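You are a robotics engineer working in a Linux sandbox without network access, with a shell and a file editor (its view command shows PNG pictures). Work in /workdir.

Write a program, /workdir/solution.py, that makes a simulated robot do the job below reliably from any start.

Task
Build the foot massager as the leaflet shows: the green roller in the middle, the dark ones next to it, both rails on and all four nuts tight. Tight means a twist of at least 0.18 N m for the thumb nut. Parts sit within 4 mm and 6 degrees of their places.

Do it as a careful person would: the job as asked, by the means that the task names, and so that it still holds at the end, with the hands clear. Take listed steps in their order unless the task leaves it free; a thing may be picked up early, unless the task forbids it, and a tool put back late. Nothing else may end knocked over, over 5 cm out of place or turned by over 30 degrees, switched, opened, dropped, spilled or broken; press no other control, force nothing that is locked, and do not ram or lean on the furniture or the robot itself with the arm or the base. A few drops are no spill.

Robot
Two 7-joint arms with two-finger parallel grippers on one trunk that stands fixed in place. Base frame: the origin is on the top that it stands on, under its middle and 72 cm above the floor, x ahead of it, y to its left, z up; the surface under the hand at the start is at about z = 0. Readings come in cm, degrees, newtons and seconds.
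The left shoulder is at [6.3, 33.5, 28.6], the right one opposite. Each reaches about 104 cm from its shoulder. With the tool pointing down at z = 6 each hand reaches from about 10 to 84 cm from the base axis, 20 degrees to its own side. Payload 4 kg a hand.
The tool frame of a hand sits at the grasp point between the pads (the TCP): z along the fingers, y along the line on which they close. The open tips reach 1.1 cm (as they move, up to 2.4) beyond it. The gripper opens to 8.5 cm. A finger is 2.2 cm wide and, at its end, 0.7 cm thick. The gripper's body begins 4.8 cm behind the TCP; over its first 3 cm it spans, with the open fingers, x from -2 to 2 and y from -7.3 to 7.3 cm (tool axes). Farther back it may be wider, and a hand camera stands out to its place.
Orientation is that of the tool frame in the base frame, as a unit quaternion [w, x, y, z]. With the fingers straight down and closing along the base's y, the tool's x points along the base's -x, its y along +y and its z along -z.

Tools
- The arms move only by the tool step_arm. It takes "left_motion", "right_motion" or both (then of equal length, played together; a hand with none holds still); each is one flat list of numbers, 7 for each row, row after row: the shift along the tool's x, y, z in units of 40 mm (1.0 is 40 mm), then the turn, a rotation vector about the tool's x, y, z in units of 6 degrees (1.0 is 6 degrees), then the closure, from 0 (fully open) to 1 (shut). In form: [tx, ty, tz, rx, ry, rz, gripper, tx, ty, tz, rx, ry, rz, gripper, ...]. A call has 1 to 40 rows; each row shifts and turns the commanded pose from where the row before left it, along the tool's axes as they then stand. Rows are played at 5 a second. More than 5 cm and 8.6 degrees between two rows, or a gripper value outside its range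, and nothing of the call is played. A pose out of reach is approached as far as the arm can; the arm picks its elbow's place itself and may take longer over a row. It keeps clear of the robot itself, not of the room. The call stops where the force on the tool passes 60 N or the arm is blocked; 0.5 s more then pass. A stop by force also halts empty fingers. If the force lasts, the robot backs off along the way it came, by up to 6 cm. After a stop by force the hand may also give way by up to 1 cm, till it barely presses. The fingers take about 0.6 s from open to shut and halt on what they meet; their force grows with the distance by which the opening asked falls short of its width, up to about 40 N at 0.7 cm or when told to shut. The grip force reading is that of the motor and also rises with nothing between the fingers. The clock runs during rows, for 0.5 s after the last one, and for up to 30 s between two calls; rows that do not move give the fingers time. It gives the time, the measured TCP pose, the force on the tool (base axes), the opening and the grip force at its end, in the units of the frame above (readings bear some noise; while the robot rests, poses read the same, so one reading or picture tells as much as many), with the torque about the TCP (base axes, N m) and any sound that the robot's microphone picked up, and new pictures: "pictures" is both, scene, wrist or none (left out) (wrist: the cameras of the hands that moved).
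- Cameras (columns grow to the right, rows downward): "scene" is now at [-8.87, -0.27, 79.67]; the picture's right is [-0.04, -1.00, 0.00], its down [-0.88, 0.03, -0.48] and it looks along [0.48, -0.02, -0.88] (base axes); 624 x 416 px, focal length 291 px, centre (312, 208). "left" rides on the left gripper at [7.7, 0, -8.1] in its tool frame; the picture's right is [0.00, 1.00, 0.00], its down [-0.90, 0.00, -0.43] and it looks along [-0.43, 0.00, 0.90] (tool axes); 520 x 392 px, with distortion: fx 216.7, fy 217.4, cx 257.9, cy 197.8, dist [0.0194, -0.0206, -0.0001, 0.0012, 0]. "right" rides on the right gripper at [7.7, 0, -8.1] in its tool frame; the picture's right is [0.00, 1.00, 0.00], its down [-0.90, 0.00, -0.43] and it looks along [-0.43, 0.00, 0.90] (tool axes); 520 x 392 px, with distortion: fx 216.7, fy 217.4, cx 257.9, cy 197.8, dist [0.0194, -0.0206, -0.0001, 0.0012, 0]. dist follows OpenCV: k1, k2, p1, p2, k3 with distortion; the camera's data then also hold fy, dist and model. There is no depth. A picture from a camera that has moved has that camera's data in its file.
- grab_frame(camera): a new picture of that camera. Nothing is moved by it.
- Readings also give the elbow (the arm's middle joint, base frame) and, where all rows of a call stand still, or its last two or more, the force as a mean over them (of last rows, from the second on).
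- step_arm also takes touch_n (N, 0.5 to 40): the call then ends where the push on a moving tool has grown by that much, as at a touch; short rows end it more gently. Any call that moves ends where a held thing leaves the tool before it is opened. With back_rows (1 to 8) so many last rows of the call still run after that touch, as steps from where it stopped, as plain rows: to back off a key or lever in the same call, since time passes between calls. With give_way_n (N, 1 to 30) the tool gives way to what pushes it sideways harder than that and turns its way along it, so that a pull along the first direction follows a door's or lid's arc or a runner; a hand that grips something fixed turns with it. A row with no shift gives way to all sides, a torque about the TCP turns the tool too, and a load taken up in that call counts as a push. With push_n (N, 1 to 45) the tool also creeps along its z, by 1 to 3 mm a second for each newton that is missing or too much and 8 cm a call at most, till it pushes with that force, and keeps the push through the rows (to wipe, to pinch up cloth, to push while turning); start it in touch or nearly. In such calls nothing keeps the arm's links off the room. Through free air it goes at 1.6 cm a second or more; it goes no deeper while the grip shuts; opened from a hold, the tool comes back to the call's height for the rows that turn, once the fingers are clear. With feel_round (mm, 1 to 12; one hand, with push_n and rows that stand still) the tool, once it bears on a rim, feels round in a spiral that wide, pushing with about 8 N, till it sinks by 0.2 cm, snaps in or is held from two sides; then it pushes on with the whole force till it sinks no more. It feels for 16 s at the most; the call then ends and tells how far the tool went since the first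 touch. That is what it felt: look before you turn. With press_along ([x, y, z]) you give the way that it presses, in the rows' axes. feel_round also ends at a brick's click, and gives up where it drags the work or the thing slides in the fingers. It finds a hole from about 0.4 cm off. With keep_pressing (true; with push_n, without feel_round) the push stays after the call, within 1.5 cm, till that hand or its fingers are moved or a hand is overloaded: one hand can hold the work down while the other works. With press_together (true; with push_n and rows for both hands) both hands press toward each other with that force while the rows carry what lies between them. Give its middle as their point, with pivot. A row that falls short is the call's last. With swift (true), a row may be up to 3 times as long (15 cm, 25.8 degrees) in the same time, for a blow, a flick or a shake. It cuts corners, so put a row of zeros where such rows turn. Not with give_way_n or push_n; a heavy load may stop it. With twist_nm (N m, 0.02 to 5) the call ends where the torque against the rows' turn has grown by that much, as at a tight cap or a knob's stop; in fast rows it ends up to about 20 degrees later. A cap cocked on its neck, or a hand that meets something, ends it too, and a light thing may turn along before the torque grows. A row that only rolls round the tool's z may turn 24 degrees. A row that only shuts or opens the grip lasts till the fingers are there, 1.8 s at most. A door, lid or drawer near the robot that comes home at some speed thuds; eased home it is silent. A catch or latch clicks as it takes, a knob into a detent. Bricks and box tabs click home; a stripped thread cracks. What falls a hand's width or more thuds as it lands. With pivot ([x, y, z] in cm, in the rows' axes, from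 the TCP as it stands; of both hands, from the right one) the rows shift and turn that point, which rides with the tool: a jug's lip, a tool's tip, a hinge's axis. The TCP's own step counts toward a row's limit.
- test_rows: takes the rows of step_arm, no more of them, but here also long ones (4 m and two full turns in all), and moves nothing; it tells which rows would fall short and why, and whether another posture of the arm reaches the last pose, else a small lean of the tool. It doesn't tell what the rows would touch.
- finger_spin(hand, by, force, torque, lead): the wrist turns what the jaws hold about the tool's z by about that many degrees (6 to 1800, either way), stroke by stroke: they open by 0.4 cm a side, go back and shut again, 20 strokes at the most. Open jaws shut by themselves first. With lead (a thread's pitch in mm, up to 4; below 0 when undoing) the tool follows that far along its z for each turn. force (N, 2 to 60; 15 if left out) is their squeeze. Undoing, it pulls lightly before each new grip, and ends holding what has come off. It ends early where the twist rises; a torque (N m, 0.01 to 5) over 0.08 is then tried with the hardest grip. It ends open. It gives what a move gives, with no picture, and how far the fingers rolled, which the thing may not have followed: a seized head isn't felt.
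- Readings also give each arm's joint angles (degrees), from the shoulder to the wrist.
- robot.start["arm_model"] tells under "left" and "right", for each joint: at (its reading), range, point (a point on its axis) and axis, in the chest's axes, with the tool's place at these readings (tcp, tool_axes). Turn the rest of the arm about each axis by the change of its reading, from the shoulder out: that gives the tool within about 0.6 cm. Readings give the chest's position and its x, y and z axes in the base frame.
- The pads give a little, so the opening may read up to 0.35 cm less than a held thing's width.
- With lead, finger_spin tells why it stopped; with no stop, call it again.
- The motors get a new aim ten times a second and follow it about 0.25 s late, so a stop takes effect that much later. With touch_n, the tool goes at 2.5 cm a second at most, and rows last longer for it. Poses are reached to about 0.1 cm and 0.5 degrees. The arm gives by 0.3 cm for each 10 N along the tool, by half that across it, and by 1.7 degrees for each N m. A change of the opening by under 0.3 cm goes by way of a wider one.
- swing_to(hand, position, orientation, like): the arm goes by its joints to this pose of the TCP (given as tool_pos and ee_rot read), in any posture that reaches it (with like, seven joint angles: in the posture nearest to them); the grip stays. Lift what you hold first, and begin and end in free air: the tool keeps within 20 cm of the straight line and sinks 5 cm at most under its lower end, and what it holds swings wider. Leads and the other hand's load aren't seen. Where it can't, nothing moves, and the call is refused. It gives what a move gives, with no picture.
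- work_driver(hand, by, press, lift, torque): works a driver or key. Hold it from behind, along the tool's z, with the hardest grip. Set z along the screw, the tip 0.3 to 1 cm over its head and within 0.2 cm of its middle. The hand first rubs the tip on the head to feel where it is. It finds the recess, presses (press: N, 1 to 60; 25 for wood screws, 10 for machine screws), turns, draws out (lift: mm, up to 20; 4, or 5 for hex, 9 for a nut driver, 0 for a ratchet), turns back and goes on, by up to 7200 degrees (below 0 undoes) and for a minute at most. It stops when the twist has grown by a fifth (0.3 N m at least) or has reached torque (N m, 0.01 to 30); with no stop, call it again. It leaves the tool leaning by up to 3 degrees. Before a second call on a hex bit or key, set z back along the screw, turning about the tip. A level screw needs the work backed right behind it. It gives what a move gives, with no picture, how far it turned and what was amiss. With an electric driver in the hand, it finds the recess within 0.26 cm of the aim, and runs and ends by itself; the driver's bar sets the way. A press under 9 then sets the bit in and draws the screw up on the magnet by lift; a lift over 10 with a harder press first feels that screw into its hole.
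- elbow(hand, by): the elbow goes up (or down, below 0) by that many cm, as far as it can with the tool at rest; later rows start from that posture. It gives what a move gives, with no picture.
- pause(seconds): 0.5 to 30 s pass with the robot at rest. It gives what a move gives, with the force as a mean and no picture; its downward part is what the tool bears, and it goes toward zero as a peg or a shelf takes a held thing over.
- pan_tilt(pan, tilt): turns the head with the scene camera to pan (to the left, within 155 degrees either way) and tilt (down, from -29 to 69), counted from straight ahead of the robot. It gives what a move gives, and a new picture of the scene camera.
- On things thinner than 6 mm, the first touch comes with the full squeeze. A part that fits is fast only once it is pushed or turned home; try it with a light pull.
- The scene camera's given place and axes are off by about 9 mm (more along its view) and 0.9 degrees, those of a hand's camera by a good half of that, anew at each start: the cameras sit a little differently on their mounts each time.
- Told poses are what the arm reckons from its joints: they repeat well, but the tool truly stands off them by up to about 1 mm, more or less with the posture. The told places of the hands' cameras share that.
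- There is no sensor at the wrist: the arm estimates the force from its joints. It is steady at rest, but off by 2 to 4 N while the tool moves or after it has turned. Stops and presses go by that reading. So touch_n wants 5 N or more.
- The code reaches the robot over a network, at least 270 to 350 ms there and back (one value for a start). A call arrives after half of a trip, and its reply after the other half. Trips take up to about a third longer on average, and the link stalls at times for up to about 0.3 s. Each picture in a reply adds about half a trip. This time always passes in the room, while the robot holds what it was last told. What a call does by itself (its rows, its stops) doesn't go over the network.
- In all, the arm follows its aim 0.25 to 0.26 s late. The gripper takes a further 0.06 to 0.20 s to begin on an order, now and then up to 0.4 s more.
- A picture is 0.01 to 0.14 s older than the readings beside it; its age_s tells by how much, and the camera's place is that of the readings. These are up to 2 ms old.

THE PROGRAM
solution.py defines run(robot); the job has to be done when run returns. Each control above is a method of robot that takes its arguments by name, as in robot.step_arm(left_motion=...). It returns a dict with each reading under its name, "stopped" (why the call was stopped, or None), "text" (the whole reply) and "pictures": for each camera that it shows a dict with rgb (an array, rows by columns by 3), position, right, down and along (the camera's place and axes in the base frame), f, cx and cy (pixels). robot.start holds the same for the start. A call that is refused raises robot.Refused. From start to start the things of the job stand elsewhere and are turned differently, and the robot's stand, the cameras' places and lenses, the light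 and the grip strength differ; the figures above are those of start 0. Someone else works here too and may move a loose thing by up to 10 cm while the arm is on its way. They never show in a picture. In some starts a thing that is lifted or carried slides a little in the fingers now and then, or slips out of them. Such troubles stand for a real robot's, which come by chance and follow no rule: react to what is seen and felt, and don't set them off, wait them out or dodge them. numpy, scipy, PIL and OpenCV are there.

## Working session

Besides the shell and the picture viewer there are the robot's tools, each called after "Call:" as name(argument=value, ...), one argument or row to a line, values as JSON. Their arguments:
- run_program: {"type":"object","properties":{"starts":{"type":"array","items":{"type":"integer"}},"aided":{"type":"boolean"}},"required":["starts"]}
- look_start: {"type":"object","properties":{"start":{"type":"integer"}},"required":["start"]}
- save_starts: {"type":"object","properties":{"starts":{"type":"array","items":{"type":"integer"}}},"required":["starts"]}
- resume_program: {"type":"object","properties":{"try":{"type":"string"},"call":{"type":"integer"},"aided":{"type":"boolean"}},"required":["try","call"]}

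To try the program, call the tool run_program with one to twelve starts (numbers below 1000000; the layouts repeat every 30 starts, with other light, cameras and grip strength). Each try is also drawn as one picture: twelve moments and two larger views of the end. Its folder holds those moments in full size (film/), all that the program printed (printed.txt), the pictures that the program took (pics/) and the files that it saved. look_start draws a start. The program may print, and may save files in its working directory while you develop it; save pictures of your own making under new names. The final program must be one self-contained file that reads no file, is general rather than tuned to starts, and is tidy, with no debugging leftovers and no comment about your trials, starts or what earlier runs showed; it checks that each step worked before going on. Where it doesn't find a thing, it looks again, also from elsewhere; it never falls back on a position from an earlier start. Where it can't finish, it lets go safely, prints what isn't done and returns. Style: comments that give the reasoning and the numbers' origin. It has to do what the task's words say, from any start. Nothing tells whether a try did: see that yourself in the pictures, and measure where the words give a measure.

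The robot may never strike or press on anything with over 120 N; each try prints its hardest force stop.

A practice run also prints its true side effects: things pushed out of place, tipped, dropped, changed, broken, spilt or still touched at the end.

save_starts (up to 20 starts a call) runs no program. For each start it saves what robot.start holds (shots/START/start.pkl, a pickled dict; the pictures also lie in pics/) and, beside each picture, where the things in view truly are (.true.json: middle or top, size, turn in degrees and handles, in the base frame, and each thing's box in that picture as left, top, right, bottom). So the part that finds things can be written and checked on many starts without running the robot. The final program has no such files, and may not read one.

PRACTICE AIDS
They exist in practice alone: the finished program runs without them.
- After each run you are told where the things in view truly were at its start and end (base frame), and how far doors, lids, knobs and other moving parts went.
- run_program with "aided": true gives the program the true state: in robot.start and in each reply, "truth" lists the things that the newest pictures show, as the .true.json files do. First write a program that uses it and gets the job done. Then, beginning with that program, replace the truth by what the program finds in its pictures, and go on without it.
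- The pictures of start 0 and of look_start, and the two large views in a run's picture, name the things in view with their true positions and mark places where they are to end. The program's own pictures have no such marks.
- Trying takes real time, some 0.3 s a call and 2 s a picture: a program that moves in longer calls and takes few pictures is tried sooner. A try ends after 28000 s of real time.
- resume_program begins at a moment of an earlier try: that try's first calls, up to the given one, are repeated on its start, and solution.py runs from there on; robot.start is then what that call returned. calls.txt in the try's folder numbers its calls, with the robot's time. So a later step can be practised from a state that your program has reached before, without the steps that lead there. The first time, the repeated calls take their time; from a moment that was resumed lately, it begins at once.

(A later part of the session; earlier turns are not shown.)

```bash
cd /workdir; ls; cat build.sh; wc -l src/*; ls runs | tail -30
```

```text
__pycache__
build.sh
dev
layouts.txt
pics
runs
shots
solution.py
src
src_019
src_022
src_027
src_032
start0
v
#!/bin/bash
cd /workdir; cat src/*.py > solution.py; [ "$1" = final ] || cat dev/tail.py "$@" >> solution.py; python -m py_compile solution.py; wc -l solution.py
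   77 src/a_core.py
  142 src/b_shapes.py
  189 src/c_view.py
  198 src/d_search.py
   91 src/e_room.py
  138 src/f_arm.py
  879 src/g_job.py
 1714 total
028_start139
028_start181
028_start197
029_start1
030_start121
030_start123
030_start139
030_start181
030_start183
030_start197
031_start0
031_start12
031_start6
031_start7
032_start210
032_start211
032_start212
032_start214
032_start215
032_start216
032_start217
032_start218
032_start220
032_start222
032_start223
032_start226
033_start181
033_start197
033_start210
033_start217
```

```bash
cd /workdir; cat src/g_job.py
```

```text
# ---------------------------------------------------------------- the job

ROLLERS = {0: 'jade', -1: 'ribbed', 1: 'ribbed', -2: 'toothed', 2: 'toothed'}    # by slot, as on the leaflet
STUDS = list(itertools.product((-1, 1), (-1, 1)))                                # (end, side)
WIDTHS = {'jade': 3.4, 'ribbed': 3.4, 'toothed': 3.4, 'rail': 2., 'nut': 2.55}
TABLE = 57                 # from the middle of the work to the table's side edges
NO_ROOM = -.25             # an overlap of the fingers with a neighbour that no error of sight explains
TORQUE = .3                # N m: well over the 0.18 asked for, and half of what the fingers can turn


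class Mishap(Exception):
    """An attempt failed in a way that another attempt may mend."""


# A way to grip a part: the tool's pose in the base's axes and in the part's, the part's width between
# the pads, and the opening to come with. A plan adds the arm, and how much room the fingers will have.
Grasp = collections.namedtuple('Grasp', 'cost tool grip width opening')
Plan = collections.namedtuple('Plan', Grasp._fields + ('arm', 'gap'))


def grasps(kind, part):
    """Ways to grip a part, the best first. Each option is a table of values and their costs.
    `depth` is how far the tips reach past the part's middle, `spare` how much wider they come open."""
    if kind == 'nut':
        # One that has fallen over is gripped at a slant, so as to stand it up by slanting the other way.
        upright = slant(part) < 12
        pitches = range(-30, 31, 6) if upright else range(-144, 145, 6)
        options = [{spin: 0 for spin in range(0, 360, 15)}, {0: 0}, {0: 0} if upright else {0: 0, -.5: .3, .5: .3},
                   {a: .08 * abs(a) + bool(a) for a in pitches}, {.3: 0, 0: .7}, {1.5: 0, .8: .6}]
    elif kind == 'rail':
        # 2.8 from the middle, the inner finger will pass between two rollers.
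        options = [{0: 0, 180: 0}, {0: 0, -5: 1.5, 5: 1.5}, {2.8: 0, -2.8: 1.5, 0: 2, 5: 2.5},
                   {a: .1 * abs(a) for a in range(-12, 13, 4)}, {.3: 0, .1: .7, -.1: 2}, {1.6: 0, .9: .5}]
    else:
        options = [{0: 0, 180: 0}, {a: 0 for a in range(-32, 33, 8)}, {x: .25 * abs(x) for x in range(-2, 5)},
                   {a: .1 * abs(a) for a in range(-15, 16, 5)}, {.9: 0, .5: .8}, {1.4: 0, .8: .5}]
    sides = [(0, WIDTHS[kind], options)]
    if kind == 'rail' and slant(part) > 30:
        # Across its thickness. Rolled by more than 24 degrees, its diagonal, it turns on edge in the fingers.
        options = [{0: 0, 180: 0}, {a: abs(a) / 30 for a in range(-50, 51, 10)},
                   {x: abs(x) / 4 for x in (-5, -2, 0, 2, 5)}, {0: 0, -10: 1, 10: 1},
                   {.1: 0, -.3: .5}, {2.7: 0, 1.9: .5}]
        sides += [(-90, .9, options), (90, .9, options)]
    ways = []
    for side, width, options in sides:
        for choice in itertools.product(*(option.items() for option in options)):
            (spin, roll, offset, pitch, depth, spare), costs = zip(*choice)
            grip = pose(rx=side) @ pose(x=offset, ry=pitch) @ DOWN @ pose(z=depth - tip(width))
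            tool = part @ pose(rz=spin) @ pose(rx=roll) @ grip
            lean = 180 - slant(tool)
            # Tips that end short of the middle of a nut's fluted grip would squeeze it out.
            if lean < 55 and (kind != 'nut' or apply(inv(grip), [0, 0, .4])[2] < tip(width) - .25):
                ways.append(Grasp(sum(costs) + .04 * lean, tool, grip, width, width + spare))
    return sorted(ways, key=lambda way: way.cost)


class Job:
    def __init__(self, robot):
        self.robot = robot
        self.arms = [Arm(name, robot.start) for name in ('left', 'right')]
        self.frame = self.leaflet = None
        self.trays = {}
        self.middle = np.array([37., 0.])          # of the work; until it is seen, straight ahead
        self.loose = {kind: [] for kind in WIDTHS}
        self.doubts = []                                   # (kind, pose) of parts that proved false or out of reach
        self.attempt, self.failures = None, []             # the plan in hand, and those that failed at this step
        self.slots, self.rails, self.nuts = [], [], []     # what is on the frame so far
        self.shoved_from = 1                               # the wall that the rollers stand clear of
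        self.flat, self.tight = [], []                     # the rails and nuts that passed their checks

    # ------------------------------------------------------------ moving

    def play(self, rows, look=False, **options):
        """Plays each arm's rows, together. Returns why they stopped (or None) and the pictures."""
        count = max(map(len, rows.values()))
        rows = {arm: own + [arm.still()] * (count - len(own)) for arm, own in rows.items()}
        for first in range(0, count, 40):
            motions = {arm.name + '_motion': [float(v) for row in own[first:first + 40] for v in row]
                       for arm, own in rows.items()}
            pictures = 'wrist' if look and first + 40 >= count else 'none'
            try:
                reply = self.robot.step_arm(**motions, **options, pictures=pictures)
            except self.robot.Refused as refusal:
                for arm in rows:
                    arm.read(self.robot.pause(seconds=.5))
                    arm.settle(True)
                raise Mishap(f'a move was refused: {refusal}')
            short = any('out of reach' in key for key in reply)
            stopped = reply['stopped'] or ('out of reach' if short else None)
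            if stopped:
                break
        views = []
        for arm in rows:
            arm.read(reply)
            arm.settle(stopped or 'push_n' in options)
            if arm.name in reply.get('pictures', {}):
                views.append(View(reply['pictures'][arm.name], arm.measured, arm.opening, arm.mount))
            if arm.load and arm.opening < .5:
                lost, arm.load = arm.load, None
                raise Mishap(f'the {lost} slipped out of the fingers')
        return stopped, views

    def move(self, arm, *goals, look=False, step=4.5):
        stopped, views = self.play({arm: arm.rows(goals, min(step, 3) if arm.load else step)}, look)
        if stopped:
            raise Mishap(f'the {arm.name} arm stopped: {stopped}')
        return views[0] if look else None

    def feel(self, arm, goal, step=.5, force=6):
        """Goes to the goal unless something is in the way. Returns how far short it ended."""
        stopped, _ = self.play({arm: arm.rows([goal], step)[:-1]}, touch_n=force)
        return norm(arm.measured[:3, 3] - goal[:3, 3]) if stopped else 0.

    def set_fingers(self, arm, width):
        arm.width = width
        if width:
            arm.load = None
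        self.play({arm: [arm.still()]})

    def look(self, arm):
        return self.play({arm: [arm.still()]}, True)[1][0]

    def travel(self, arm, goal, look=False):
        """Up, across as low as is clear, and down to the goal."""
        self.make_room(arm, goal)
        points, blocks = arm.points(), self.obstacles() + self.floors()
        floor = STUD_TOP + .3                           # what is carried low has not far to fall
        ends = [raised(T, max(0, floor - apply(T, points)[:, 2].min())) for T in (arm.T, goal)]
        best = None
        for lift, back in ((.8, 0), (2.5, 0), (2.5, 6), (6, 0), (6, 6), (6, 12), (12, 0), (12, 12), (20, 6)):
            way = [raised(T, lift if T[2, 3] < 20 else 0) for T in ends]
            if back:                                    # draw back from the leaflet before turning
                way[1:1] = [pose(x=-back * (T[0, 3] > self.middle[0] - 6)) @ T for T in way]
            poses = [T for a, b in zip(way, way[1:]) for T in arm.path(a, b, 3)]
            gap = min(clearance(apply(T, points), blocks) for T in poses)
            if not all(arm.wrist_allows(T, 10) for T in poses):        # a last resort
                gap = min(gap, .3)
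            if best is None or gap > best[0]:
                best = gap, way
            if gap > .9:
                break
        view = self.move(arm, *best[1], goal, look=look)
        return self.look(arm) if self.lift_elbow(arm) and look else view

    def lift_elbow(self, arm):
        """Lifts an elbow that has strayed to the side, as it does when the wrist turns far. Returns whether it had."""
        strayed = abs(arm.joints[2]) > 35 and arm.joints[1] > 25
        if strayed:
            arm.read(self.robot.elbow(hand=arm.name, by=40))
            arm.settle(True)
        return strayed

    def rest_pose(self, arm, busy=-99):
        """Where a hand waits while the other one comes as far as `busy` to its side."""
        y = max(arm.side * self.middle[1] + 30, busy + 28)
        return hand_at(min(self.middle[0], 34 if y > 45 else 99), arm.side * y, 30)

    def make_room(self, arm, goal):
        """Takes the other hand out of the way of this one's hand and wrist."""
        other = self.arms[arm is self.arms[0]]
        rest = self.rest_pose(other, max(apply(goal, [[0, 0, 0], [0, 0, -WRIST]])[:, 1] * other.side))
        if other.T[2, 3] < 25 or other.side * (other.T[1, 3] - rest[1, 3]) < -3:
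            self.move(other, other.overhead(), rest)

    def look_from(self, poses):
        """Takes both hands to these poses, high over the table, and returns their pictures."""
        rows = {arm: arm.rows([arm.overhead(), T]) for arm, T in zip(self.arms, poses)}
        stopped, views = self.play(rows, True)
        if stopped:                                     # one arm that falls short stops the other too
            for arm, T in zip(self.arms, poses):
                self.straighten(arm)
                self.play({arm: arm.rows([T])})
            views = [self.look(arm) for arm in self.arms]
        return views

    def straighten(self, arm):
        """Brings the arm back to its plain posture, from which all the work is in reach.
        It first goes to where its upper arm stands upright and can roll without swinging the hand."""
        bearing = 20 * arm.side
        upright, T = (hand_at(*apply(pose(rz=bearing), [reach, 0, 0])[:2] + arm.shoulder[:2], 28, bearing)
                      for reach in (30, 38))
        self.lift_elbow(arm)
        self.play({arm: arm.rows([arm.overhead(), upright], tilt=0)})
        if arm.T[2, 3] < 19 or arm.T[0, 3] > arm.cabinet[0] - 15:
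            raise Mishap(f'the {arm.name} arm has no room to swing')
        orientation = np.roll(Rotation.from_matrix(T[:3, :3]).as_quat(), 1)
        try:
            arm.read(self.robot.swing_to(hand=arm.name, position=T[:3, 3].tolist(), orientation=orientation.tolist(),
                                         like=[-20., 10., 0., 103., 0., 67., 0.]))
            arm.settle(True)
        except self.robot.Refused as refusal:
            print(f'The {arm.name} arm keeps its posture: {refusal}')

    def untwist(self):
        for arm in self.arms:
            if arm.is_twisted():
                self.straighten(arm)

    # ------------------------------------------------------------ what is where

    def slot_pose(self, slot):
        return self.frame @ pose(slot * PITCH, 0, AXLE_Z, rz=90)

    def rail_pose(self, side):
        return self.frame @ pose(0, side * STUD_Y, RAIL_Z)

    def nut_pose(self, stud):
        return self.frame @ pose(stud[0] * STUD_X, stud[1] * STUD_Y, NUT_Z)

    def mounted(self):
        return ([(ROLLERS[slot], self.slot_pose(slot)) for slot in self.slots]
                + [('rail', self.rail_pose(side)) for side in self.rails]
                + [('nut', self.nut_pose(stud)) for stud in self.nuts])

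    def missing(self, kind):
        total = {'jade': 1, 'nut': 4}.get(kind, 2)
        return total - sum(other == kind for other, _ in self.mounted())

    def obstacles(self, but=None):
        parts = self.mounted() + [(kind, T) for kind, known in self.loose.items() for T in known if T is not but]
        blocks = STANDS + frame_blocks(self.frame) + [b for part in parts for b in part_blocks(*part)]
        blocks += [b for side, T in self.trays.items() for b in tray_blocks(T, side)]
        return blocks + (leaflet_blocks(self.leaflet) if self.leaflet is not None else [])

    def floors(self):
        return ([block(pose(), (-99, 99, -99, 99, -9, 0))]
                + [block(T, (-14.5, 14.5, -13, 13, -9, .5)) for T in self.trays.values()])

    def fit_frame(self, views, prior, sigma):
        for view in views:
            for slot in self.slots:
                view.hide(apply(prior @ inv(self.frame) @ self.slot_pose(slot), part_points('jade')[:-8]), 1)
        return fit(Frame(self.rails, self.nuts), prior, sigma, views)

    def search_frame(self, views):
        """Finds the frame anywhere in these pictures."""
        shape, rated = Frame(self.rails, self.nuts), []
        # Its two ends are alike; keep the way round that the slots and sides are numbered by.
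        known = [] if self.frame is None else [self.frame]
        about = heading(known[0][:, 0]) if known else -90
        for T in known + [raised(T, -WALL_TOP) for _, T in candidates('frame', views, 6, shape=shape, about=about)]:
            # Each picture is fitted by itself, as the cameras may not agree yet.
            fits = [fit(shape, T, [.6, .6, .5, 1, 1, 2], [view], 2) for view in views]
            seen = [view.share_in_sight(shape, place) for view, (place, _) in zip(views, fits)]
            rated.append((np.dot(seen, [share for _, share in fits]), sum(seen), T))
        matched, seen, T = max(rated, key=lambda rating: rating[0] + .05 * (rating[2] is self.frame))
        if seen < .5 or matched < .62 * seen:
            return False
        T, _ = fit(shape, T, [.6, .6, .3, .3, .3, 2], views)
        self.frame = raised(levelled(T), -T[2, 3])
        return True

    def outlooks(self):
        """Pairs of poses that show the whole table between them, the most telling first."""
        x, y = self.middle
        for ahead, aside, facing, lean in ((0, 30, 0, 0), (0, 16, 0, 0), (-8, 24, 0, 20), (-3, 45, -50, 0),
                                           (-10, 48, 0, 15), (-6, 30, 90, 0)):
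            yield [pose(x + ahead, y + arm.side * aside, 30, ry=lean) @ hand_at(0, 0, 0, arm.side * facing)
                   for arm in self.arms]

    def get_bearings(self):
        """Finds the frame, the trays and the leaflet, and calibrates both cameras on the frame."""
        for poses in self.outlooks():
            try:
                views = self.look_from(poses)
                if self.search_frame(views):
                    self.middle[1] = self.frame[1, 3]
                    self.untwist()
                    for arm, far in zip(self.arms, views):
                        self.calibrate_camera(arm, far)
                    break
            except Mishap as mishap:
                print(f'Looking again: {mishap}.')
        else:
            raise Mishap('the frame is not to be seen')
        views = self.look_from(next(self.outlooks()))
< truncated lines 278-586 >
...est = -min(apply(turn, part)[:, 2].min(), apply(turn @ arm.grip, hand)[:, 2].min() - .1)
            for x, y, a in spots:
                on_tray = any(abs(apply(inv(T), [x, y, 0]))[:2].max() < 13 for T in self.trays.values())
                T = pose(x, y, rest + .5 * on_tray, rz=a) @ turn
                plumb = hand_at(x, y, 3, heading(arm.wrist(hand_at(x, y, 3))))
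                tool = T @ arm.grip
                if (arm.reaches(plumb) and clearance(apply(T, part), blocks) > 1.8 and self.can_work(arm, tool)
                        and clearance(apply(tool, hand), blocks) > .7 and clearance(apply(tool, hand), floors) > 0):
                    return T
        return None

    def put_down(self, arm):
        """Lays the load down on a free spot."""
        kind = arm.load
        self.move(arm, raised(arm.T, 3), step=1.5)
        T = self.free_spot(arm)
        if T is None:
            raise Mishap(f'there is no free spot for the {kind}')
        self.travel(arm, raised(T @ arm.grip, 2))
        self.feel(arm, raised(T @ arm.grip, -.2), .4)
        self.let_go(arm, 1.6)

    def take(self, kind, places):
        """Picks up a part with a grip that lets it go to one of these places. Returns the arm and that place."""
        for _ in range(4):
            arm = self.pick(kind, places)
            found = self.best_goal(arm, kind, arm.grip, places)
            if found:
                return arm, found[1]
            self.put_down(arm)
        raise Mishap(f'the {kind} could not be gripped in a useful way')

    def reach_down(self, arm, on_frame, opening):
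        """Takes the open fingers down to a pose that is given in the frame's axes."""
        arm.width = opening
        for _ in range(3):
            if self.see_frame(arm, self.travel(arm, raised(self.frame @ on_frame, 5), look=True)):
                self.move(arm, raised(self.frame @ on_frame, 2.5))
                if self.feel(arm, self.frame @ on_frame, force=8) < .5:
                    return
                break
        raise Mishap('the fingers did not get to their place on the frame')

    def nearest_hand(self, poses):
        """The arm, and that one of these poses in the frame's axes, which take the least moving."""
        ways = [(norm(six(inv(arm.T) @ self.frame @ T) * [1, 1, 1, .1, .1, .1]), arm, T)
                for arm in self.arms for T in poses if arm.reaches(self.frame @ T)]
        if not ways:
            raise Mishap('the frame is out of reach')
        return min(ways, key=lambda way: way[0])[1:]

    # ------------------------------------------------------------ the steps of the leaflet

    def mount_roller(self, kind):
        free = [slot for slot, name in ROLLERS.items() if name == kind and slot not in self.slots]
        arm, slot = self.take(kind, free)
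        nudge, grip = 0, None
        for _ in range(4):
            goal = self.line_up(arm, slot, pose(z=5.2))
            # It has 0.1 of room at each end. The end that met a wall has been tipped up in the fingers.
            if grip is not None:
                nudge += .12 * np.clip(six(grip @ inv(arm.grip))[4], -1, 1)
            goal, grip = goal @ pose(x=nudge), arm.grip
            self.move(arm, raised(goal, 3) @ arm.grip, step=1)
            self.feel(arm, raised(goal, -.3) @ arm.grip)
            if self.height_over(arm, goal) < .35:
                break
            self.move(arm, raised(arm.T, 5.2 - self.height_over(arm, goal)), step=1)
        else:
            raise Mishap(f'the {kind} roller does not go into its slot')
        self.shove(arm, 1)
        self.let_go(arm)
        T, share = fit(SHAPES[kind], self.slot_pose(slot), [.3, .3, .4, 0, 3, 2], [self.look(arm)])
        off = six(inv(self.slot_pose(slot)) @ T)
        # One picture tells distance poorly, so it may seem deeper than it can be. Only too high is a fault.
        if share < .5 or off[2] > .5 or norm(off[:3]) > 1 or norm(off[4:]) > 4:
            raise Mishap(f'the {kind} roller does not lie in its slot')
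        self.slots.append(slot)

    def shove(self, arm, side):
        """Slides the gripped roller away from the wall on that side. A roller reaches as high as
        the rails, and one that is off centre by its 0.1 of play would hold the rail up."""
        self.move(arm, pose(*self.frame[:3, 1] * -side * .25) @ raised(arm.T, .05))

    def shove_rollers(self, side):
        grip = DOWN @ pose(z=.9 - tip(WIDTHS['jade']))
        for slot in sorted(self.slots):
            arm, tool = self.nearest_hand([pose(slot * PITCH, 0, AXLE_Z, rz=a) @ grip for a in (90, -90)])
            self.reach_down(arm, tool, 4.7)
            self.set_fingers(arm, 0)
            self.shove(arm, side)
            self.set_fingers(arm, 4.6)
            self.move(arm, raised(arm.T, 4), step=1.5)
        self.shoved_from = side

    def mount_rail(self, side):
        if self.shoved_from != side:
            self.shove_rollers(side)
        arm, _ = self.take('rail', [side])
        # Its holes are only 0.12 wider than the studs, so after a miss try round about.
        for dx, dy in ((0, 0), (0, 0), (.1, 0), (-.1, 0), (0, .1), (0, -.1), (.15, .15), (-.15, -.15)):
            # Look from beside the wall, which the rail would hide from right above.
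            goal = self.line_up(arm, side, pose(0, -2.6 * side, 3)) @ pose(dx, dy)
            self.move(arm, raised(goal, 3) @ arm.grip, raised(goal, 2.5) @ arm.grip, step=1)
            self.feel(arm, raised(goal, 1.2) @ arm.grip, .3)
            # A stud under one end tips the rail in the fingers before any force is felt.
            self.see_load(arm, self.look(arm))
            holes = apply(arm.measured @ inv(arm.grip), [[-STUD_X, 0, -.45], [STUD_X, 0, -.45]])
            if holes[:, 2].max() - self.frame[2, 3] < STUD_TOP - .35:
                break
            self.move(arm, raised(arm.T, 2), step=1)
        else:
            raise Mishap('the rail does not go onto its studs')
        outward = pose(*self.frame[:3, 1] * side * .06)
        self.feel(arm, outward @ raised(arm.T, -.25 - self.height_over(arm, goal)), .3)
        self.let_go(arm, .9)
        self.rails.append(side)

    def check_rail(self, side):
        """Sees that the rail lies flat on its wall. One that does not is put on again."""
        for _ in range(2):
            arm, above = self.nearest_hand([pose(0, side * STUD_Y, RAIL_Z, rz=a) @ pose(-3, 0, 9) @ DOWN
                                            for a in (0, 180)])
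            arm.width = OPEN
            views = [self.travel(arm, self.frame @ pose(y=side * aside) @ above, look=True) for aside in (-7, 3)]
            T, share = fit(SHAPES['rail'], self.rail_pose(side), [.2, .2, .4, 6, 2, .4], views)
            off = six(inv(self.rail_pose(side)) @ T)
            if share > .5 and abs(off[2]) < .27 and abs(off[4]) < 1.5:
                self.flat.append(side)
                return
            if share < .5 or off[2] > 1:                # this is not a roller holding it up
                break
            self.shove_rollers(side)
        self.rails.remove(side)
        raise Mishap('a rail does not lie flat on its wall')

    def skirt_frame(self, arm, stud):
        """Carries a nut round the frame's corners to the stud's side of it. If it fell between
        the rollers, which are closer together than a finger is wide, it could not be got out."""
        x, y, _ = apply(inv(self.frame), arm.T[:3, 3])
        end, side = np.sign(x), stud[1]
        if side * y < STUD_Y and not self.is_on_frame(arm.T):
            _, _, goal = self.best_goal(arm, 'nut', arm.grip, [stud])
            for wall in (side,) if abs(x) > 16 else (-side, side):
                corner = apply(self.frame, [16 * end, 9 * wall, NUT_Z + 2.2])
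                tool = pose(*corner - goal[:3, 3]) @ goal @ arm.grip
                if self.can_work(arm, tool):
                    self.travel(arm, tool)

    def gauge_nut(self, arm, stud):
        """Stands the held nut on the rail for a moment. One picture cannot tell how deep it sits in
        the fingers, and that is needed to tell the stud's tip from the start of its thread."""
        inward = pose(x=-4.5 * stud[0])                 # so far that the fingers clear the stud
        goal = self.line_up(arm, stud, inward @ pose(z=2.2))
        spot = self.frame @ inward @ inv(self.frame) @ goal
        self.move(arm, raised(spot, .8) @ arm.grip, step=1)
        if not self.feel(arm, raised(spot, -.8) @ arm.grip, .25):
            raise Mishap('the nut did not meet the rail')
        arm.grip = pose(z=self.height_over(arm, goal)) @ arm.grip
        self.see_load(arm, self.look(arm))
        self.move(arm, raised(arm.T, 2.2), step=1)

    def aim_nut(self, arm, stud):
        """Brings the nut over its stud with its depth known, and returns its goal.
        If its hole has moved in the picture since it was gauged, it has slid in the fingers."""
        for _ in range(3):
            self.gauge_nut(arm, stud)
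            gauged, goal = arm.grip, self.line_up(arm, stud, pose(z=2.2))
            if norm(apply(gauged @ inv(arm.grip), .9 * UP) - .9 * UP) < .13:
                break
        return goal

    def seat_nut(self, arm, goal):
        """Lowers the nut to the start of its thread, and returns whether it got there.
        That is 0.6 above its tight place; on the stud's tip it is at 1.2, and then sinks by 0.6."""
        self.move(arm, raised(goal, 1.7) @ arm.grip, step=1)
        if not self.feel(arm, raised(goal, .1) @ arm.grip, .25):
            arm.grip = pose(rx=180) @ arm.grip
            raise Mishap('the nut meets no thread, so it is upside down')
        touch = self.height_over(arm, goal)
        if touch > .9:
            self.play({arm: [arm.still()] * 2}, push_n=8, feel_round=3, press_along=(-arm.T[2, :3]).tolist())
        return self.height_over(arm, goal) < np.clip(touch - .45, .9, 1.1)

    def mount_nut(self):
        arm, stud = self.take('nut', [stud for stud in STUDS if stud not in self.nuts])
        self.skirt_frame(arm, stud)
        for dx, dy in ((0, 0), (0, 0), (.15, 0), (-.15, 0), (0, .15), (0, -.15)):
            if self.seat_nut(arm, self.aim_nut(arm, stud) @ pose(dx, dy)):
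                self.let_go(arm)
                self.nuts.append(stud)
                return
            self.move(arm, raised(arm.T, 1), step=1)
        raise Mishap('the nut does not go onto its stud')

    def spin(self, arm, by, **limit):
        """Turns the nut along its thread, whose pitch is 1 mm. Returns whether it came to the torque."""
        reply = self.robot.finger_spin(hand=arm.name, by=by, lead=float(np.sign(by)), **limit)
        arm.read(reply)
        arm.settle(True)
        arm.width = min(OPEN, arm.opening)
        return 'torque' in (reply['stopped'] or '')

    def nut_height(self, arm, stud):
        """Feels with shut fingers how far the nut is above its tight place."""
        self.move(arm, raised(arm.T, 3), step=1.5)
        self.set_fingers(arm, 0)
        top = NUT_Z + .9 + tip(0)
        self.feel(arm, raised(arm.T, top - .9 - arm.T[2, 3]), .3)
        height = arm.T[2, 3] - top
        self.move(arm, raised(arm.T, 3), step=1.5)
        return height

    def tighten(self, stud):
        grip = pose(stud[0] * STUD_X, stud[1] * STUD_Y, NUT_Z + .4 + tip(WIDTHS['nut']) - .3)
        arm, tool = self.nearest_hand([grip @ pose(rz=a) @ DOWN for a in (0, 90, 180, 270)])
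        self.reach_down(arm, tool, 4.2)
        # It has 6.2 turns to go. Strokes that watch the torque are slow, so they come last.
        self.spin(arm, 1700)
        tight = any(self.spin(arm, 1200, torque=TORQUE) for _ in range(3))
        height = self.nut_height(arm, stud)
        if tight and abs(height) < .3:
            self.tight.append(stud)
            return
        if tight and height > 0:                        # jammed on its thread: undo it
            self.reach_down(arm, tool, 4.2)
            self.spin(arm, -1500)
        if not -.3 < height < .9:                       # it is not on the thread at all
            self.nuts.remove(stud)
        raise Mishap('the nut did not get tight')

    # ------------------------------------------------------------ the whole job

    def steps(self):
        """What is still to do, in the leaflet's order, as (description, method, arguments)."""
        steps = [(f'put in a {kind} roller', self.mount_roller, kind)
                 for slot, kind in ROLLERS.items() if slot not in self.slots]
        for side in (1, -1):
            steps += [('put on a rail', self.mount_rail, side)] * (side not in self.rails)
            steps += [('see that the rail lies flat', self.check_rail, side)] * (side not in self.flat)
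        steps += [('tighten a nut', self.tighten, stud) for stud in self.nuts if stud not in self.tight]
        return steps + [('put on and tighten a nut', self.mount_nut)] * self.missing('nut')

    def clear_up(self):
        """Leaves both hands empty and clear of the work."""
        for arm in self.arms:
            for lay_down in (self.put_down, self.put_down, self.lower):
                try:
                    if arm.load:
                        lay_down(arm)
                except Mishap as mishap:
                    print(f'While clearing up: {mishap}.')
            if arm.T[2, 3] < 15:
                self.set_fingers(arm, min(OPEN, max(arm.opening + 1, 3)))
                self.play({arm: arm.rows([arm.T @ pose(z=-5)], 1.5)})
        self.loose = {kind: [] for kind in WIDTHS}

    def lower(self, arm):
        """Sets the load down right where it is."""
        self.feel(arm, raised(arm.T, -arm.T[2, 3]))
        self.set_fingers(arm, arm.opening + 2)

    def build(self):
        """Does step after step. After a mishap it clears up, looks again and starts that step over."""
        self.get_bearings()
        fewest, tries = np.inf, 0
        while self.steps() and tries < 10:
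            _, step, *arguments = self.steps()[0]
            self.attempt = None
            try:
                self.untwist()
                step(*arguments)
            except (Mishap, self.robot.Refused) as mishap:
                print(f'Trying again: {mishap}.')
                self.failures += [self.attempt] if self.attempt else []
                self.clear_up()
            left = len(self.steps()) + self.missing('nut')      # a nut that is off has two steps to go
            tries += 1
            if left < fewest:
                fewest, tries, self.failures = left, 0, []

    def withdraw(self):
        self.look_from([self.rest_pose(arm) for arm in self.arms])


def run(robot):
    job = Job(robot)
    for stage in (job.build, job.clear_up, job.withdraw):
        try:
            stage()
        except (Mishap, robot.Refused) as mishap:
            print(f'Giving up: {mishap}.')
    undone = [step[0] for step in job.steps()]
    print('Not done: ' + '; '.join(undone) + '.' if undone else 'The foot massager is built.')
```

```bash
cd /workdir; sed -n 275,590p src/g_job.py
```

```text
        else:
            raise Mishap('the frame is not to be seen')
        views = self.look_from(next(self.outlooks()))
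        for score, T in candidates('tray', views, 2):
            if score > .3:
                self.trays[np.sign(T[1, 3] - self.frame[1, 3])] = T @ pose(z=-.5)
        if self.trays:
            self.middle = np.mean([T[:2, 3] for T in self.trays.values()], 0) * [1, 0] + [3, self.middle[1]]
        score, T = candidates('leaflet', views, 1)[0]
        if score > .7:
            self.leaflet = T @ pose(x=-1)
            for arm in self.arms:
                arm.cabinet = apply(self.leaflet, [CABINET, 0, 0])
        self.search_parts(views, WIDTHS)

    def calibrate_camera(self, arm, far):
        """Three close pictures with the wrist turned, and a far one, tell the camera's true place."""
        x, y = self.frame[:2, 3]
        bearing, views = heading(arm.wrist(hand_at(x, y, 0))), [far]
        for roll, z, aside in ((110, 17, 5), (20, 12, -3), (-70, 16, -4)):
            T = hand_at(x, y + aside * arm.side, z, bearing - roll * arm.side) @ pose(x=-3)
            self.make_room(arm, T)
            views.append(self.move(arm, T, look=True))
        T, share = calibrate(views, self.frame)
        if share < .65:
            arm.mount[:] = 0
            raise Mishap(f'the {arm.name} camera could not be calibrated')
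        self.frame = levelled(T)

    def is_on_frame(self, T):
        return (abs(apply(inv(self.frame), T[:3, 3])[:2]) < [16, 11]).all()

    def doubt(self, kind, T):
        return sum(name == kind and norm(T[:2, 3] - other[:2, 3]) < 2 for name, other in self.doubts)

    def all_found(self, kind):
        return sum(not self.doubt(kind, T) for T in self.loose[kind]) >= self.missing(kind)

    def sightings(self, kind, views, rise):
        """Where parts of that kind may be, as (support, pose). With a `rise`, those on top of the frame."""
        hidden = [] if rise else [apply(T, part_points(name)) for name, T in self.mounted()]
        if self.leaflet is not None:                    # its drawings show the very parts that are looked for
            hidden.append(apply(self.leaflet @ pose(ry=27), lattice((0, 0, -21, 21, 0, 30), 2)))
        views = [view.without(hidden) for view in views]
        for score, T in candidates(kind, views, 6 if kind == 'nut' else 4, rise):
            if score > .45 and (self.is_on_frame(T) if rise else abs(T[1, 3] - self.middle[1]) < TABLE):
                T, share = fit_anyhow(kind, raised(T, -.7 * (kind == 'nut')), views, self.obstacles() + self.floors())
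                if share > .52 and colour_share(kind, T, views) > .5:
                    yield share, T

    def search_parts(self, views, kinds, rises=(0,)):
        """Adds the loose parts that these pictures show and that are not known yet."""
        for kind in (kind for kind in kinds if not self.all_found(kind)):
            alike = (kind, 'ribbed') if kind == 'rail' else (kind,)        # both are red
            found = [sighting for rise in rises for sighting in self.sightings(kind, views, rise)]
            for _, T in sorted(found, key=lambda sighting: -sighting[0]):
                # A part counts only by what the parts known so far do not account for.
                known = [(kind, T) for T in self.loose[kind]] + [part for part in self.mounted() if part[0] in alike]
                rest = [view.without([apply(place, part_points(name)) for name, place in known]) for view in views]
                apart = all(norm(T[:3, 3] - place[:3, 3]) > 1.8 for _, place in known)
                if apart and colour_share(kind, T, rest) > .5 and not self.all_found(kind):
                    self.loose[kind].append(T)

    def survey(self, kind):
        """Looks the table over afresh, from more and more places, until all parts of that kind are found."""
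        self.loose = {name: [] for name in WIDTHS}
        for number, poses in enumerate(self.outlooks()):
            views = self.look_from(poses)
            if number == 0:
                self.search_frame(views)
            self.search_parts(views, [kind], (0, 4) if number in (1, 5) else (0,))     # these show the frame best
            self.search_parts(views, [name for name in WIDTHS if name != kind])
            if self.all_found(kind):
                break
        if not self.loose[kind]:
            raise Mishap(f'no loose {kind} is to be seen')

    def see_frame(self, arm, view):
        """Fits the frame in a close picture; moves that follow are then free of the arm's own error."""
        T, share = self.fit_frame([view], raised(self.frame, -self.frame[2, 3]), [.25, .25, .06, .15, .15, .6])
        if share > .55:
            self.frame = levelled(T)
            return True
        other = self.arms[arm is self.arms[0]]
        views = [self.move(arm, raised(arm.T, 26 - arm.T[2, 3]), look=True), self.look(other)]
        if not self.search_frame(views):
            raise Mishap('the frame is not where it was')
        return False

    # ------------------------------------------------------------ picking up

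    def goals(self, kind, place):
        """The poses that a part may have at its place, each with a cost."""
        if kind == 'nut':                               # the stud is seen best from across its rail
            return [(abs(np.cos(np.radians(a))), self.nut_pose(place) @ pose(rz=a)) for a in range(0, 360, 15)]
        T = self.rail_pose(place) if kind == 'rail' else self.slot_pose(place)
        return [(0, T), (0, T @ pose(rz=180))]

    def can_work(self, arm, tool):
        """Whether the arm can come down to this pose and draw back from it, clear of the leaflet."""
        return all(map(arm.reaches, (tool, raised(tool, 5), tool @ pose(z=-4)))) and (
            self.leaflet is None or clearance(apply(tool, hand_points(OPEN)), leaflet_blocks(self.leaflet)) > 1)

    def best_goal(self, arm, kind, grip, places):
        """The easiest (cost, place, part's pose) for this grip, or None if the arm can't get there."""
        best = None
        if slant(grip) < 130:                           # the hand would lie almost on the work
            return None
        if kind in PIECES and abs(grip[0, 3]) > 5:      # the fingers would land on a wall
            return None
        for place in places:
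            for cost, T in self.goals(kind, place):
                tool = T @ grip
                cost += abs(arm.roll(tool)) / 150 + .02 * abs(T[1, 3] - arm.shoulder[1])
                if (best is None or cost < best[0]) and self.can_work(arm, tool):
                    best = cost, place, T
        return best

    def handicap(self, arm, tool, part):
        """What speaks against this arm for this grip: a twisted wrist, the other side of the table, failures."""
        crossing = max(0, arm.side * (self.middle[1] - part[1, 3]) - 10)
        again = [norm(six(inv(failed.tool) @ tool) / [1, 1, 1, 10, 10, 10]) < 1.2
                 for failed in self.failures if failed.arm is arm]
        return abs(arm.roll(tool)) / 150 + .12 * crossing + len(again) + 3 * sum(again)

    def plan(self, kind, part, places, arms, turn_cost=0):
        """The best plan for taking this part to one of these places, or None.
        `turn_cost` is for each radian that the hand would have to turn from where it is."""
        blocks, floors = self.obstacles(but=part), self.floors()
        best, onward = None, {}
        for grasp in grasps(kind, part):
            if best and grasp.cost > best.cost:
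                break
            extra = {}
            for arm in arms:
                if arm.reaches(grasp.tool) and arm.reaches(grasp.tool @ pose(z=-6.5)):
                    key = arm, grasp.grip.round(2).tobytes()
                    if key not in onward:               # with no goal, it takes laying down and a second grip
                        onward[key] = (self.best_goal(arm, kind, grasp.grip, places) or [8])[0]
                    turn = np.arccos(np.clip(((arm.T * grasp.tool)[:3, :3].sum() - 1) / 2, -1, 1))
                    extra[arm] = self.handicap(arm, grasp.tool, part) + onward[key] + turn_cost * turn
            if extra and not (best and grasp.cost + min(extra.values()) > best.cost):
                arm = min(extra, key=extra.get)
                points = apply(grasp.tool, hand_points(grasp.opening, grasp.width))
                # Half a centimetre covers the errors of sight and arm; the floor's height is known better.
                # Grips with no room all count alike: the plainest of them serves for the close look.
                gap = max(NO_ROOM, min(clearance(points, blocks), clearance(points, floors) + .4))
                cost = grasp.cost + extra[arm] + 6 * max(0, .5 - gap) + 40 * max(0, .1 - gap)
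                if (not best or cost < best.cost) and clearance(points - 6.5 * grasp.tool[:3, 2], blocks) > .5:
                    best = Plan(cost, *grasp[1:], arm, gap)
        return best

    def choose(self, kind, places):
        """The pose of the loose part that is to go next, and the plan for it."""
        if not self.all_found(kind):
            self.survey(kind)
        known = self.loose[kind]
        plans = {index: self.plan(kind, T, places, self.arms) for index, T in enumerate(known)}
        # One that lies on the frame is in the way of the others, so it goes first.
        rank = {index: plan.cost - 50 * self.is_on_frame(known[index]) + 100 * self.doubt(kind, known[index])
                for index, plan in plans.items() if plan}
        if not rank:
            raise Mishap(f'the {kind} is out of reach')
        index = min(rank, key=rank.get)
        self.attempt = plans[index]
        return known[index], plans[index]

    def inspect(self, kind, part, plan, places):
        """Looks at the part from close by, and ends over it. Returns its true pose and the plan for that."""
        arm, views = plan.arm, []
        # Looks from the sides give its height and tilt. A rail's roll needs both sides.
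        above = plan.tool @ pose(-2, 0, -10)
        above = raised(above, max(0, 15.5 - above[2, 3]))
        sides = [pose(*s * 8 * unit(above[:3, 1] * [1, 1, 0])) @ above for s in (-1, 1)]
        points, blocks = arm.points(), self.obstacles()
        sides = [T for T in sides if arm.wrist_allows(T, 8) and clearance(apply(T, points), blocks) > 1]
        sides.sort(key=lambda T: norm(T[:2, 3] - arm.T[:2, 3]))
        arm.width = 6.5
        for T in sides[:1 + (kind == 'rail')] or [raised(plan.tool @ pose(z=-6.5), 4)]:
            views.append(self.move(arm, T, look=True) if views else self.travel(arm, T, look=True))
        for _ in range(4):
            arm.width = plan.opening
            go = self.move if norm(six(inv(arm.T) @ plan.tool)[3:]) < 20 else self.travel
            views.append(go(arm, plan.tool @ pose(z=-6.5), look=True))
            self.loose[kind] = [T for T in self.loose[kind] if T is not part]
            seemed, part = part, fit_loose(kind, part, views, self.obstacles() + self.floors())
            if part is None:
                self.doubts.append((kind, seemed))
                raise Mishap(f'the {kind} is not where it seemed to be')
            plan = self.plan(kind, part, places, [arm], turn_cost=.7)
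            if plan is None:
                raise Mishap(f'the {arm.name} arm cannot grip the {kind}')
            self.attempt = plan
            off = six(inv(arm.T) @ plan.tool @ pose(z=-6.5))
            if norm(off[:3]) < 1.5 and norm(off[3:]) < 20:
                break
        return part, plan

    def drag(self, kind, part, plan):
        """Draws a part that lies too near to something for a finger to pass a little away from that,
        with the shut fingertips pressed on it. Returns whether there was a way to do so."""
        arm, points, blocks = plan.arm, apply(part, part_points(kind)), self.obstacles()
        shift = max((pose(*apply(pose(rz=a), [2.5, 0, 0])) for a in range(0, 360, 15)),
                    key=lambda shift: clearance(apply(shift, points), blocks))
        press = hand_at(*part[:2, 3], points[:, 2].max() + tip(0), facing_and_lean(plan.tool)[0])
        if not (clearance(apply(shift, points), blocks) > 2 and arm.reaches(press) and arm.reaches(shift @ press)):
            return False
        arm.width = 0
        self.travel(arm, raised(press, 1.2))
        self.feel(arm, raised(press, -.8), .3)
        self.play({arm: arm.rows([shift @ arm.T], .4)}, push_n=6)
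        self.move(arm, raised(arm.T, 4), step=1.5)
        self.loose[kind].append(shift @ part)
        return True

    def leave_on_stud(self, nut, studs):
        """A nut that has got onto a stud may have caught the thread, and would lift the frame with it.
        It is left there to be tightened. One that lies beside a stud is at least 1.6 from it."""
        for stud in studs:
            off = nut[:3, 3] - self.nut_pose(stud)[:3, 3]
            if norm(off[:2]) < 1 and off[2] < 1 and slant(nut) < 20:
                self.nuts.append(stud)
                raise Mishap('the nut is on a stud already')

    def pick(self, kind, places):
        """Takes up a loose part of that kind and returns the arm that holds it."""
        for drags_left in (2, 1, 0):
            part, plan = self.inspect(kind, *self.choose(kind, places), places)
            if kind == 'nut':
                self.leave_on_stud(part, places)
            if plan.gap > .25 or not drags_left or not self.drag(kind, part, plan):
                break
        if plan.gap == NO_ROOM:
            self.doubts.append((kind, part))
            raise Mishap(f'there is no room for the fingers round the {kind}')
        arm = plan.arm
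        arm.width = plan.opening
        self.move(arm, plan.tool @ pose(z=-4))
        short = self.feel(arm, plan.tool, force=8)
        if short > .5:
            raise Mishap(f'the fingers met something on their way to the {kind}')
        if short:
            self.move(arm, arm.T @ pose(z=-.15))
        self.set_fingers(arm, 0)
        # A rail that is 0.07 too wide is caught by its corners, where it can snap round.
        slack = .07 + .04 * len(self.failures) if kind == 'rail' else .3
        if not -.25 < arm.opening - plan.width < slack:
            raise Mishap(f'the fingers did not close on the {kind} as they should')
        arm.load, arm.grip = kind, plan.grip @ inv(plan.tool) @ arm.measured
        self.move(arm, raised(arm.T, 2.5), step=1)
        return arm

    def see_load(self, arm, view):
        """Measures how the part lies in the fingers. The pads fix it sideways; it can slide and tip."""
        kind, prior = arm.load, view.tool @ inv(arm.grip)
        shape = SHAPES[kind]
        if kind != 'nut':
            firm, slid, handicap = [.25, .08, .15, .2, 1.2, .4], [1.2, .08, .6, .2, 7, .4], .05
        elif unit(apply(inv(prior), view.camera[:3, 3]))[2] > .37:      # from above: gauge_nut feels its depth
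            shape, firm, slid, handicap = Hole(), [.2, .08, .03, .3, 2, 0], [.4, .08, .03, .3, 15, 0], .08
        else:                                                           # from the side: its depth shows
            firm, slid, handicap = [.1, .08, .3, .3, 2, 0], [.2, .08, .3, .3, 15, 0], .08
        T, share = best_fit(shape, prior, [view], [(pose(), firm, 0), (pose(), slid, handicap)])
        if share < .45:
            raise Mishap(f'the {kind} does not lie in the fingers as it should')
        arm.grip = inv(T) @ view.tool
        view.hide(apply(T, part_points(kind)), 2)

    def line_up(self, arm, place, hover):
        """Brings the load to `hover` from its place and measures both in one picture.
        Returns the pose that the load is to have there."""
        for _ in range(5):
            found = self.best_goal(arm, arm.load, arm.grip, [place])
            if found is None:
                raise Mishap(f'the {arm.load} cannot be put in place with this grip')
            on_frame = inv(self.frame) @ found[2]
            tool = self.frame @ hover @ on_frame @ arm.grip
            near = norm(six(inv(arm.T) @ tool)) < 8
            view = self.move(arm, tool, look=True) if near else self.travel(arm, tool, look=True)
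            self.see_load(arm, view)
            if self.see_frame(arm, view):
                off = six(inv(arm.T) @ self.frame @ hover @ on_frame @ arm.grip)
                if norm(off[:3]) < .7 and norm(off[3:]) < 2.5:
                    return self.frame @ on_frame
        raise Mishap(f'the {arm.load} could not be lined up')

    def height_over(self, arm, goal):
        """How far the load is above its goal."""
        return (arm.measured @ inv(arm.grip))[2, 3] - goal[2, 3]

    def let_go(self, arm, spare=1.2):
        self.set_fingers(arm, arm.opening + spare)
        self.move(arm, arm.T @ pose(z=-4), step=1.5)

    def free_spot(self, arm):
        """The nearest pose in which the load can lie free and be taken again, or None."""
        kind, blocks, floors = arm.load, self.obstacles(), self.floors()
        now = arm.T @ inv(arm.grip)
        hand, part = hand_points(arm.opening + 1.6), part_points(kind)
        x0, y0 = self.middle
        spots = [(x, y, a) for x in np.arange(19, x0 + 5, 2) for y in np.arange(y0 - 44, y0 + 45, 2)
                 for a in range(0, 360, 30)]
        spots.sort(key=lambda s: np.hypot(s[0] - now[0, 3], s[1] - now[1, 3])
                   + abs(wrap(s[2] - heading(now[:, 0]))) / 30)
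        # A nut that fell over is stood up by stages: it also rests on rim and boss, and on its rim.
        # A rail that was on edge is let go at a slant, from which it falls flat.
        turns = {'nut': [pose(ry=s * a) for a in (52, 90, 102) for s in (1, -1)],
                 'rail': [pose(rx=a) for a in (50, -50)]}
        for turn in [pose()] + turns.get(kind, []):
            if slant(turn @ arm.grip) < 120:
                continue
            rest = -min(apply(turn, part)[:, 2].min(), apply(turn @ arm.grip, hand)[:, 2].min() - .1)
            for x, y, a in spots:
                on_tray = any(abs(apply(inv(T), [x, y, 0]))[:2].max() < 13 for T in self.trays.values())
                T = pose(x, y, rest + .5 * on_tray, rz=a) @ turn
                plumb = hand_at(x, y, 3, heading(arm.wrist(hand_at(x, y, 3))))
```

```bash
cd /workdir; for d in runs/033_start*; do echo == $d; cat $d/printed.txt | cut -c1-200 | head -30; grep -c leant $d/log.txt; grep -n -A6 SLIDE $d/log.txt | cut -c1-170 | head -30; done
```

```text
== runs/033_start181
509 Trying again: forgotten.
542 Trying again: the nut is on a stud already.
636 Trying again: forgotten.
667 Trying again: the nut is on a stud already.
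726 Trying again: forgotten.
756 Trying again: the nut is on a stud already.
764 The foot massager is built.
0
184: 174  490.1   SLIDE 0.152296444999318
185- 175  491.5    best_fit [nut [v60]] -> [<20.46 7.90 8.67 h-28.5 s0.8> 0.63] 
186- 175  491.5   see_load [ left v60] -> None in tool [-0.07 -0.    2.13 -0.14 48.34 -0.06] TRUE [20.5, 7.9, 8.6] y175.0 t2
187- 175  491.5   fit_frame [ [v60] [0.25 0.25 0.06 0.15 0.15 0.60]] -> [<28.02 -0.17 0.00 h-88.4 s0.0> 0.86] TRUE [28.1, -0.1, 3.5] y-88.0 t0
188- 175  491.5   > gauge_nut [ left [-1 -1]] real 511 cpu 106
189- 176  493.5     best_fit [nut [v61]] -> [<20.51 3.51 8.76 h-28.5 s0.4> 0.68] 
190- 176  493.5    see_load [ left v61] -> None in tool [-0.07  0.02  2.17 -0.19 48.65 -0.04] TRUE [20.6, 3.5, 8.8] y175.0 t2
== runs/033_start197
575 Trying again: forgotten.
604 Trying again: the nut is on a stud already.
658 Trying again: forgotten.
685 Trying again: the nut is on a stud already.
745 The foot massager is built.
0
== runs/033_start210
130 Trying again: the ribbed slipped out of the fingers.
548 Trying again: forgotten.
618 Trying again: the nut is on a stud already.
780 The foot massager is built.
0
200: 182  528.2   SLIDE 0.15274950346311078
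201- 183  529.7    best_fit [frame [v64]] -> [<44.42 -4.64 8.83 h4.0 s0.8> 0.86] 
202- 183  529.7   see_load [ right v64] -> None in tool [ 0.17  0.09  1.96 -0.01  3.55 -0.03] TRUE [44.4, -4.5, 8.7] y-131.0 t0
203- 183  529.7   fit_frame [ [v64] [0.25 0.25 0.06 0.15 0.15 0.60]] -> [<36.28 3.19 -0.01 h-85.9 s0.1> 0.90] TRUE [36.3, 3.3, 3.5] y-86.0 t0
204- 183  529.7   > gauge_nut [ right [1 1]] real 589 cpu 158
205- 184  531.8     best_fit [frame [v65]] -> [<43.91 -0.16 8.77 h4.1 s0.1> 0.86] 
206- 184  531.8    see_load [ right v65] -> None in tool [ 0.18  0.09  1.96 -0.01  3.35 -0.03] TRUE [43.8, -0.1, 8.6] y-131.0 t1
== runs/033_start217
676 Trying again: forgotten.
712 Trying again: the nut is on a stud already.
717 The foot massager is built.
0
184: 172  503.0   SLIDE 0.3324454965557183
185- 173  504.5    best_fit [frame [v62]] -> [<40.62 -8.49 8.77 h1.3 s0.1> 0.84] 
186- 173  504.5   see_load [ right v62] -> None in tool [ 0.34  0.03  2.03 -0.12  0.27  0.05] TRUE [40.4, -8.5, 8.5] y-156.0 t0
187- 173  504.5   fit_frame [ [v62] [0.25 0.25 0.06 0.15 0.15 0.60]] -> [<32.79 -0.20 0.02 h-88.9 s0.1> 0.89] TRUE [32.8, -0.2, 3.5] y-89.0 t0
188- 173  504.5   > gauge_nut [ right [1 1]] real 544 cpu 131
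189- 174  506.5     best_fit [frame [v63]] -> [<40.25 -3.89 8.84 h1.4 s0.7> 0.83] 
190- 174  506.5    see_load [ right v63] -> None in tool [ 0.34  0.    2.03 -0.12  0.88  0.05] TRUE [40.0, -3.9, 8.5] y-156.0 t0
--
279: 232  636.4   SLIDE 0.39760123731714936
280- 233  637.8    best_fit [frame [v80]] -> [<25.74 8.13 8.72 h1.3 s0.1> 0.76] 
281- 233  637.8   see_load [ right v80] -> None in tool [ 0.36  0.04  1.66 -0.04 20.11 -0.04] TRUE [25.2, 8.1, 8.4] y160.0 t2
282- 233  637.8   fit_frame [ [v80] [0.25 0.25 0.06 0.15 0.15 0.60]] -> [<32.78 -0.06 -0.01 h-88.7 s0.1> 0.86] TRUE [32.8, -0.2, 3.5] y-89.0 t0
283- 233  637.8   > gauge_nut [ right [-1 -1]] real 689 cpu 146
284- 234  639.8     best_fit [frame [v81]] -> [<25.29 3.63 8.81 h1.3 s1.1> 0.80] 
285- 234  639.8    see_load [ right v81] -> None in tool [ 0.38  0.    1.66 -0.04 21.16 -0.04] TRUE [24.7, 3.6, 8.5] y160.0 t2
--
291: 238  646.6   SLIDE 0.2390355827948709
292- 239  648.0    best_fit [frame [v83]] -> [<25.49 8.16 8.70 h1.4 s0.2> 0.84] 
293- 239  648.0   see_load [ right v83] -> None in tool [ 0.14  0.03  1.93 -0.04 21.15 -0.04] TRUE [25.2, 8.2, 8.5] y160.0 t3
294- 239  648.0   fit_frame [ [v83] [0.25 0.25 0.06 0.15 0.15 0.60]] -> [<32.80 -0.08 -0.01 h-88.6 s0.1> 0.86] TRUE [32.8, -0.2, 3.5] y-89.0 t0
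295- 239  648.0   > gauge_nut [ right [-1 -1]] real 705 cpu 147
296- 240  650.0     best_fit [frame [v84]] -> [<25.28 3.65 8.80 h1.4 s0.2> 0.84] 
297- 240  650.0    see_load [ right v84] -> None in tool [ 0.16  0.01  1.92 -0.03 21.31 -0.04] TRUE [25.0, 3.6, 8.6] y160.0 t3
```

```bash
cd /workdir; cp -r src src_034; ./build.sh; tail -5 solution.py
```

```text
1803 solution.py
def run(robot):
    cv2.setNumThreads(1)
    try: G.get('experiment', _run)(Proxy(robot))
    except Exception: log(traceback.format_exc()); builtins.print(traceback.format_exc()[-600:])
    log('END real %.0f cpu %.0f' % (time.time() - T0, time.process_time()))
```

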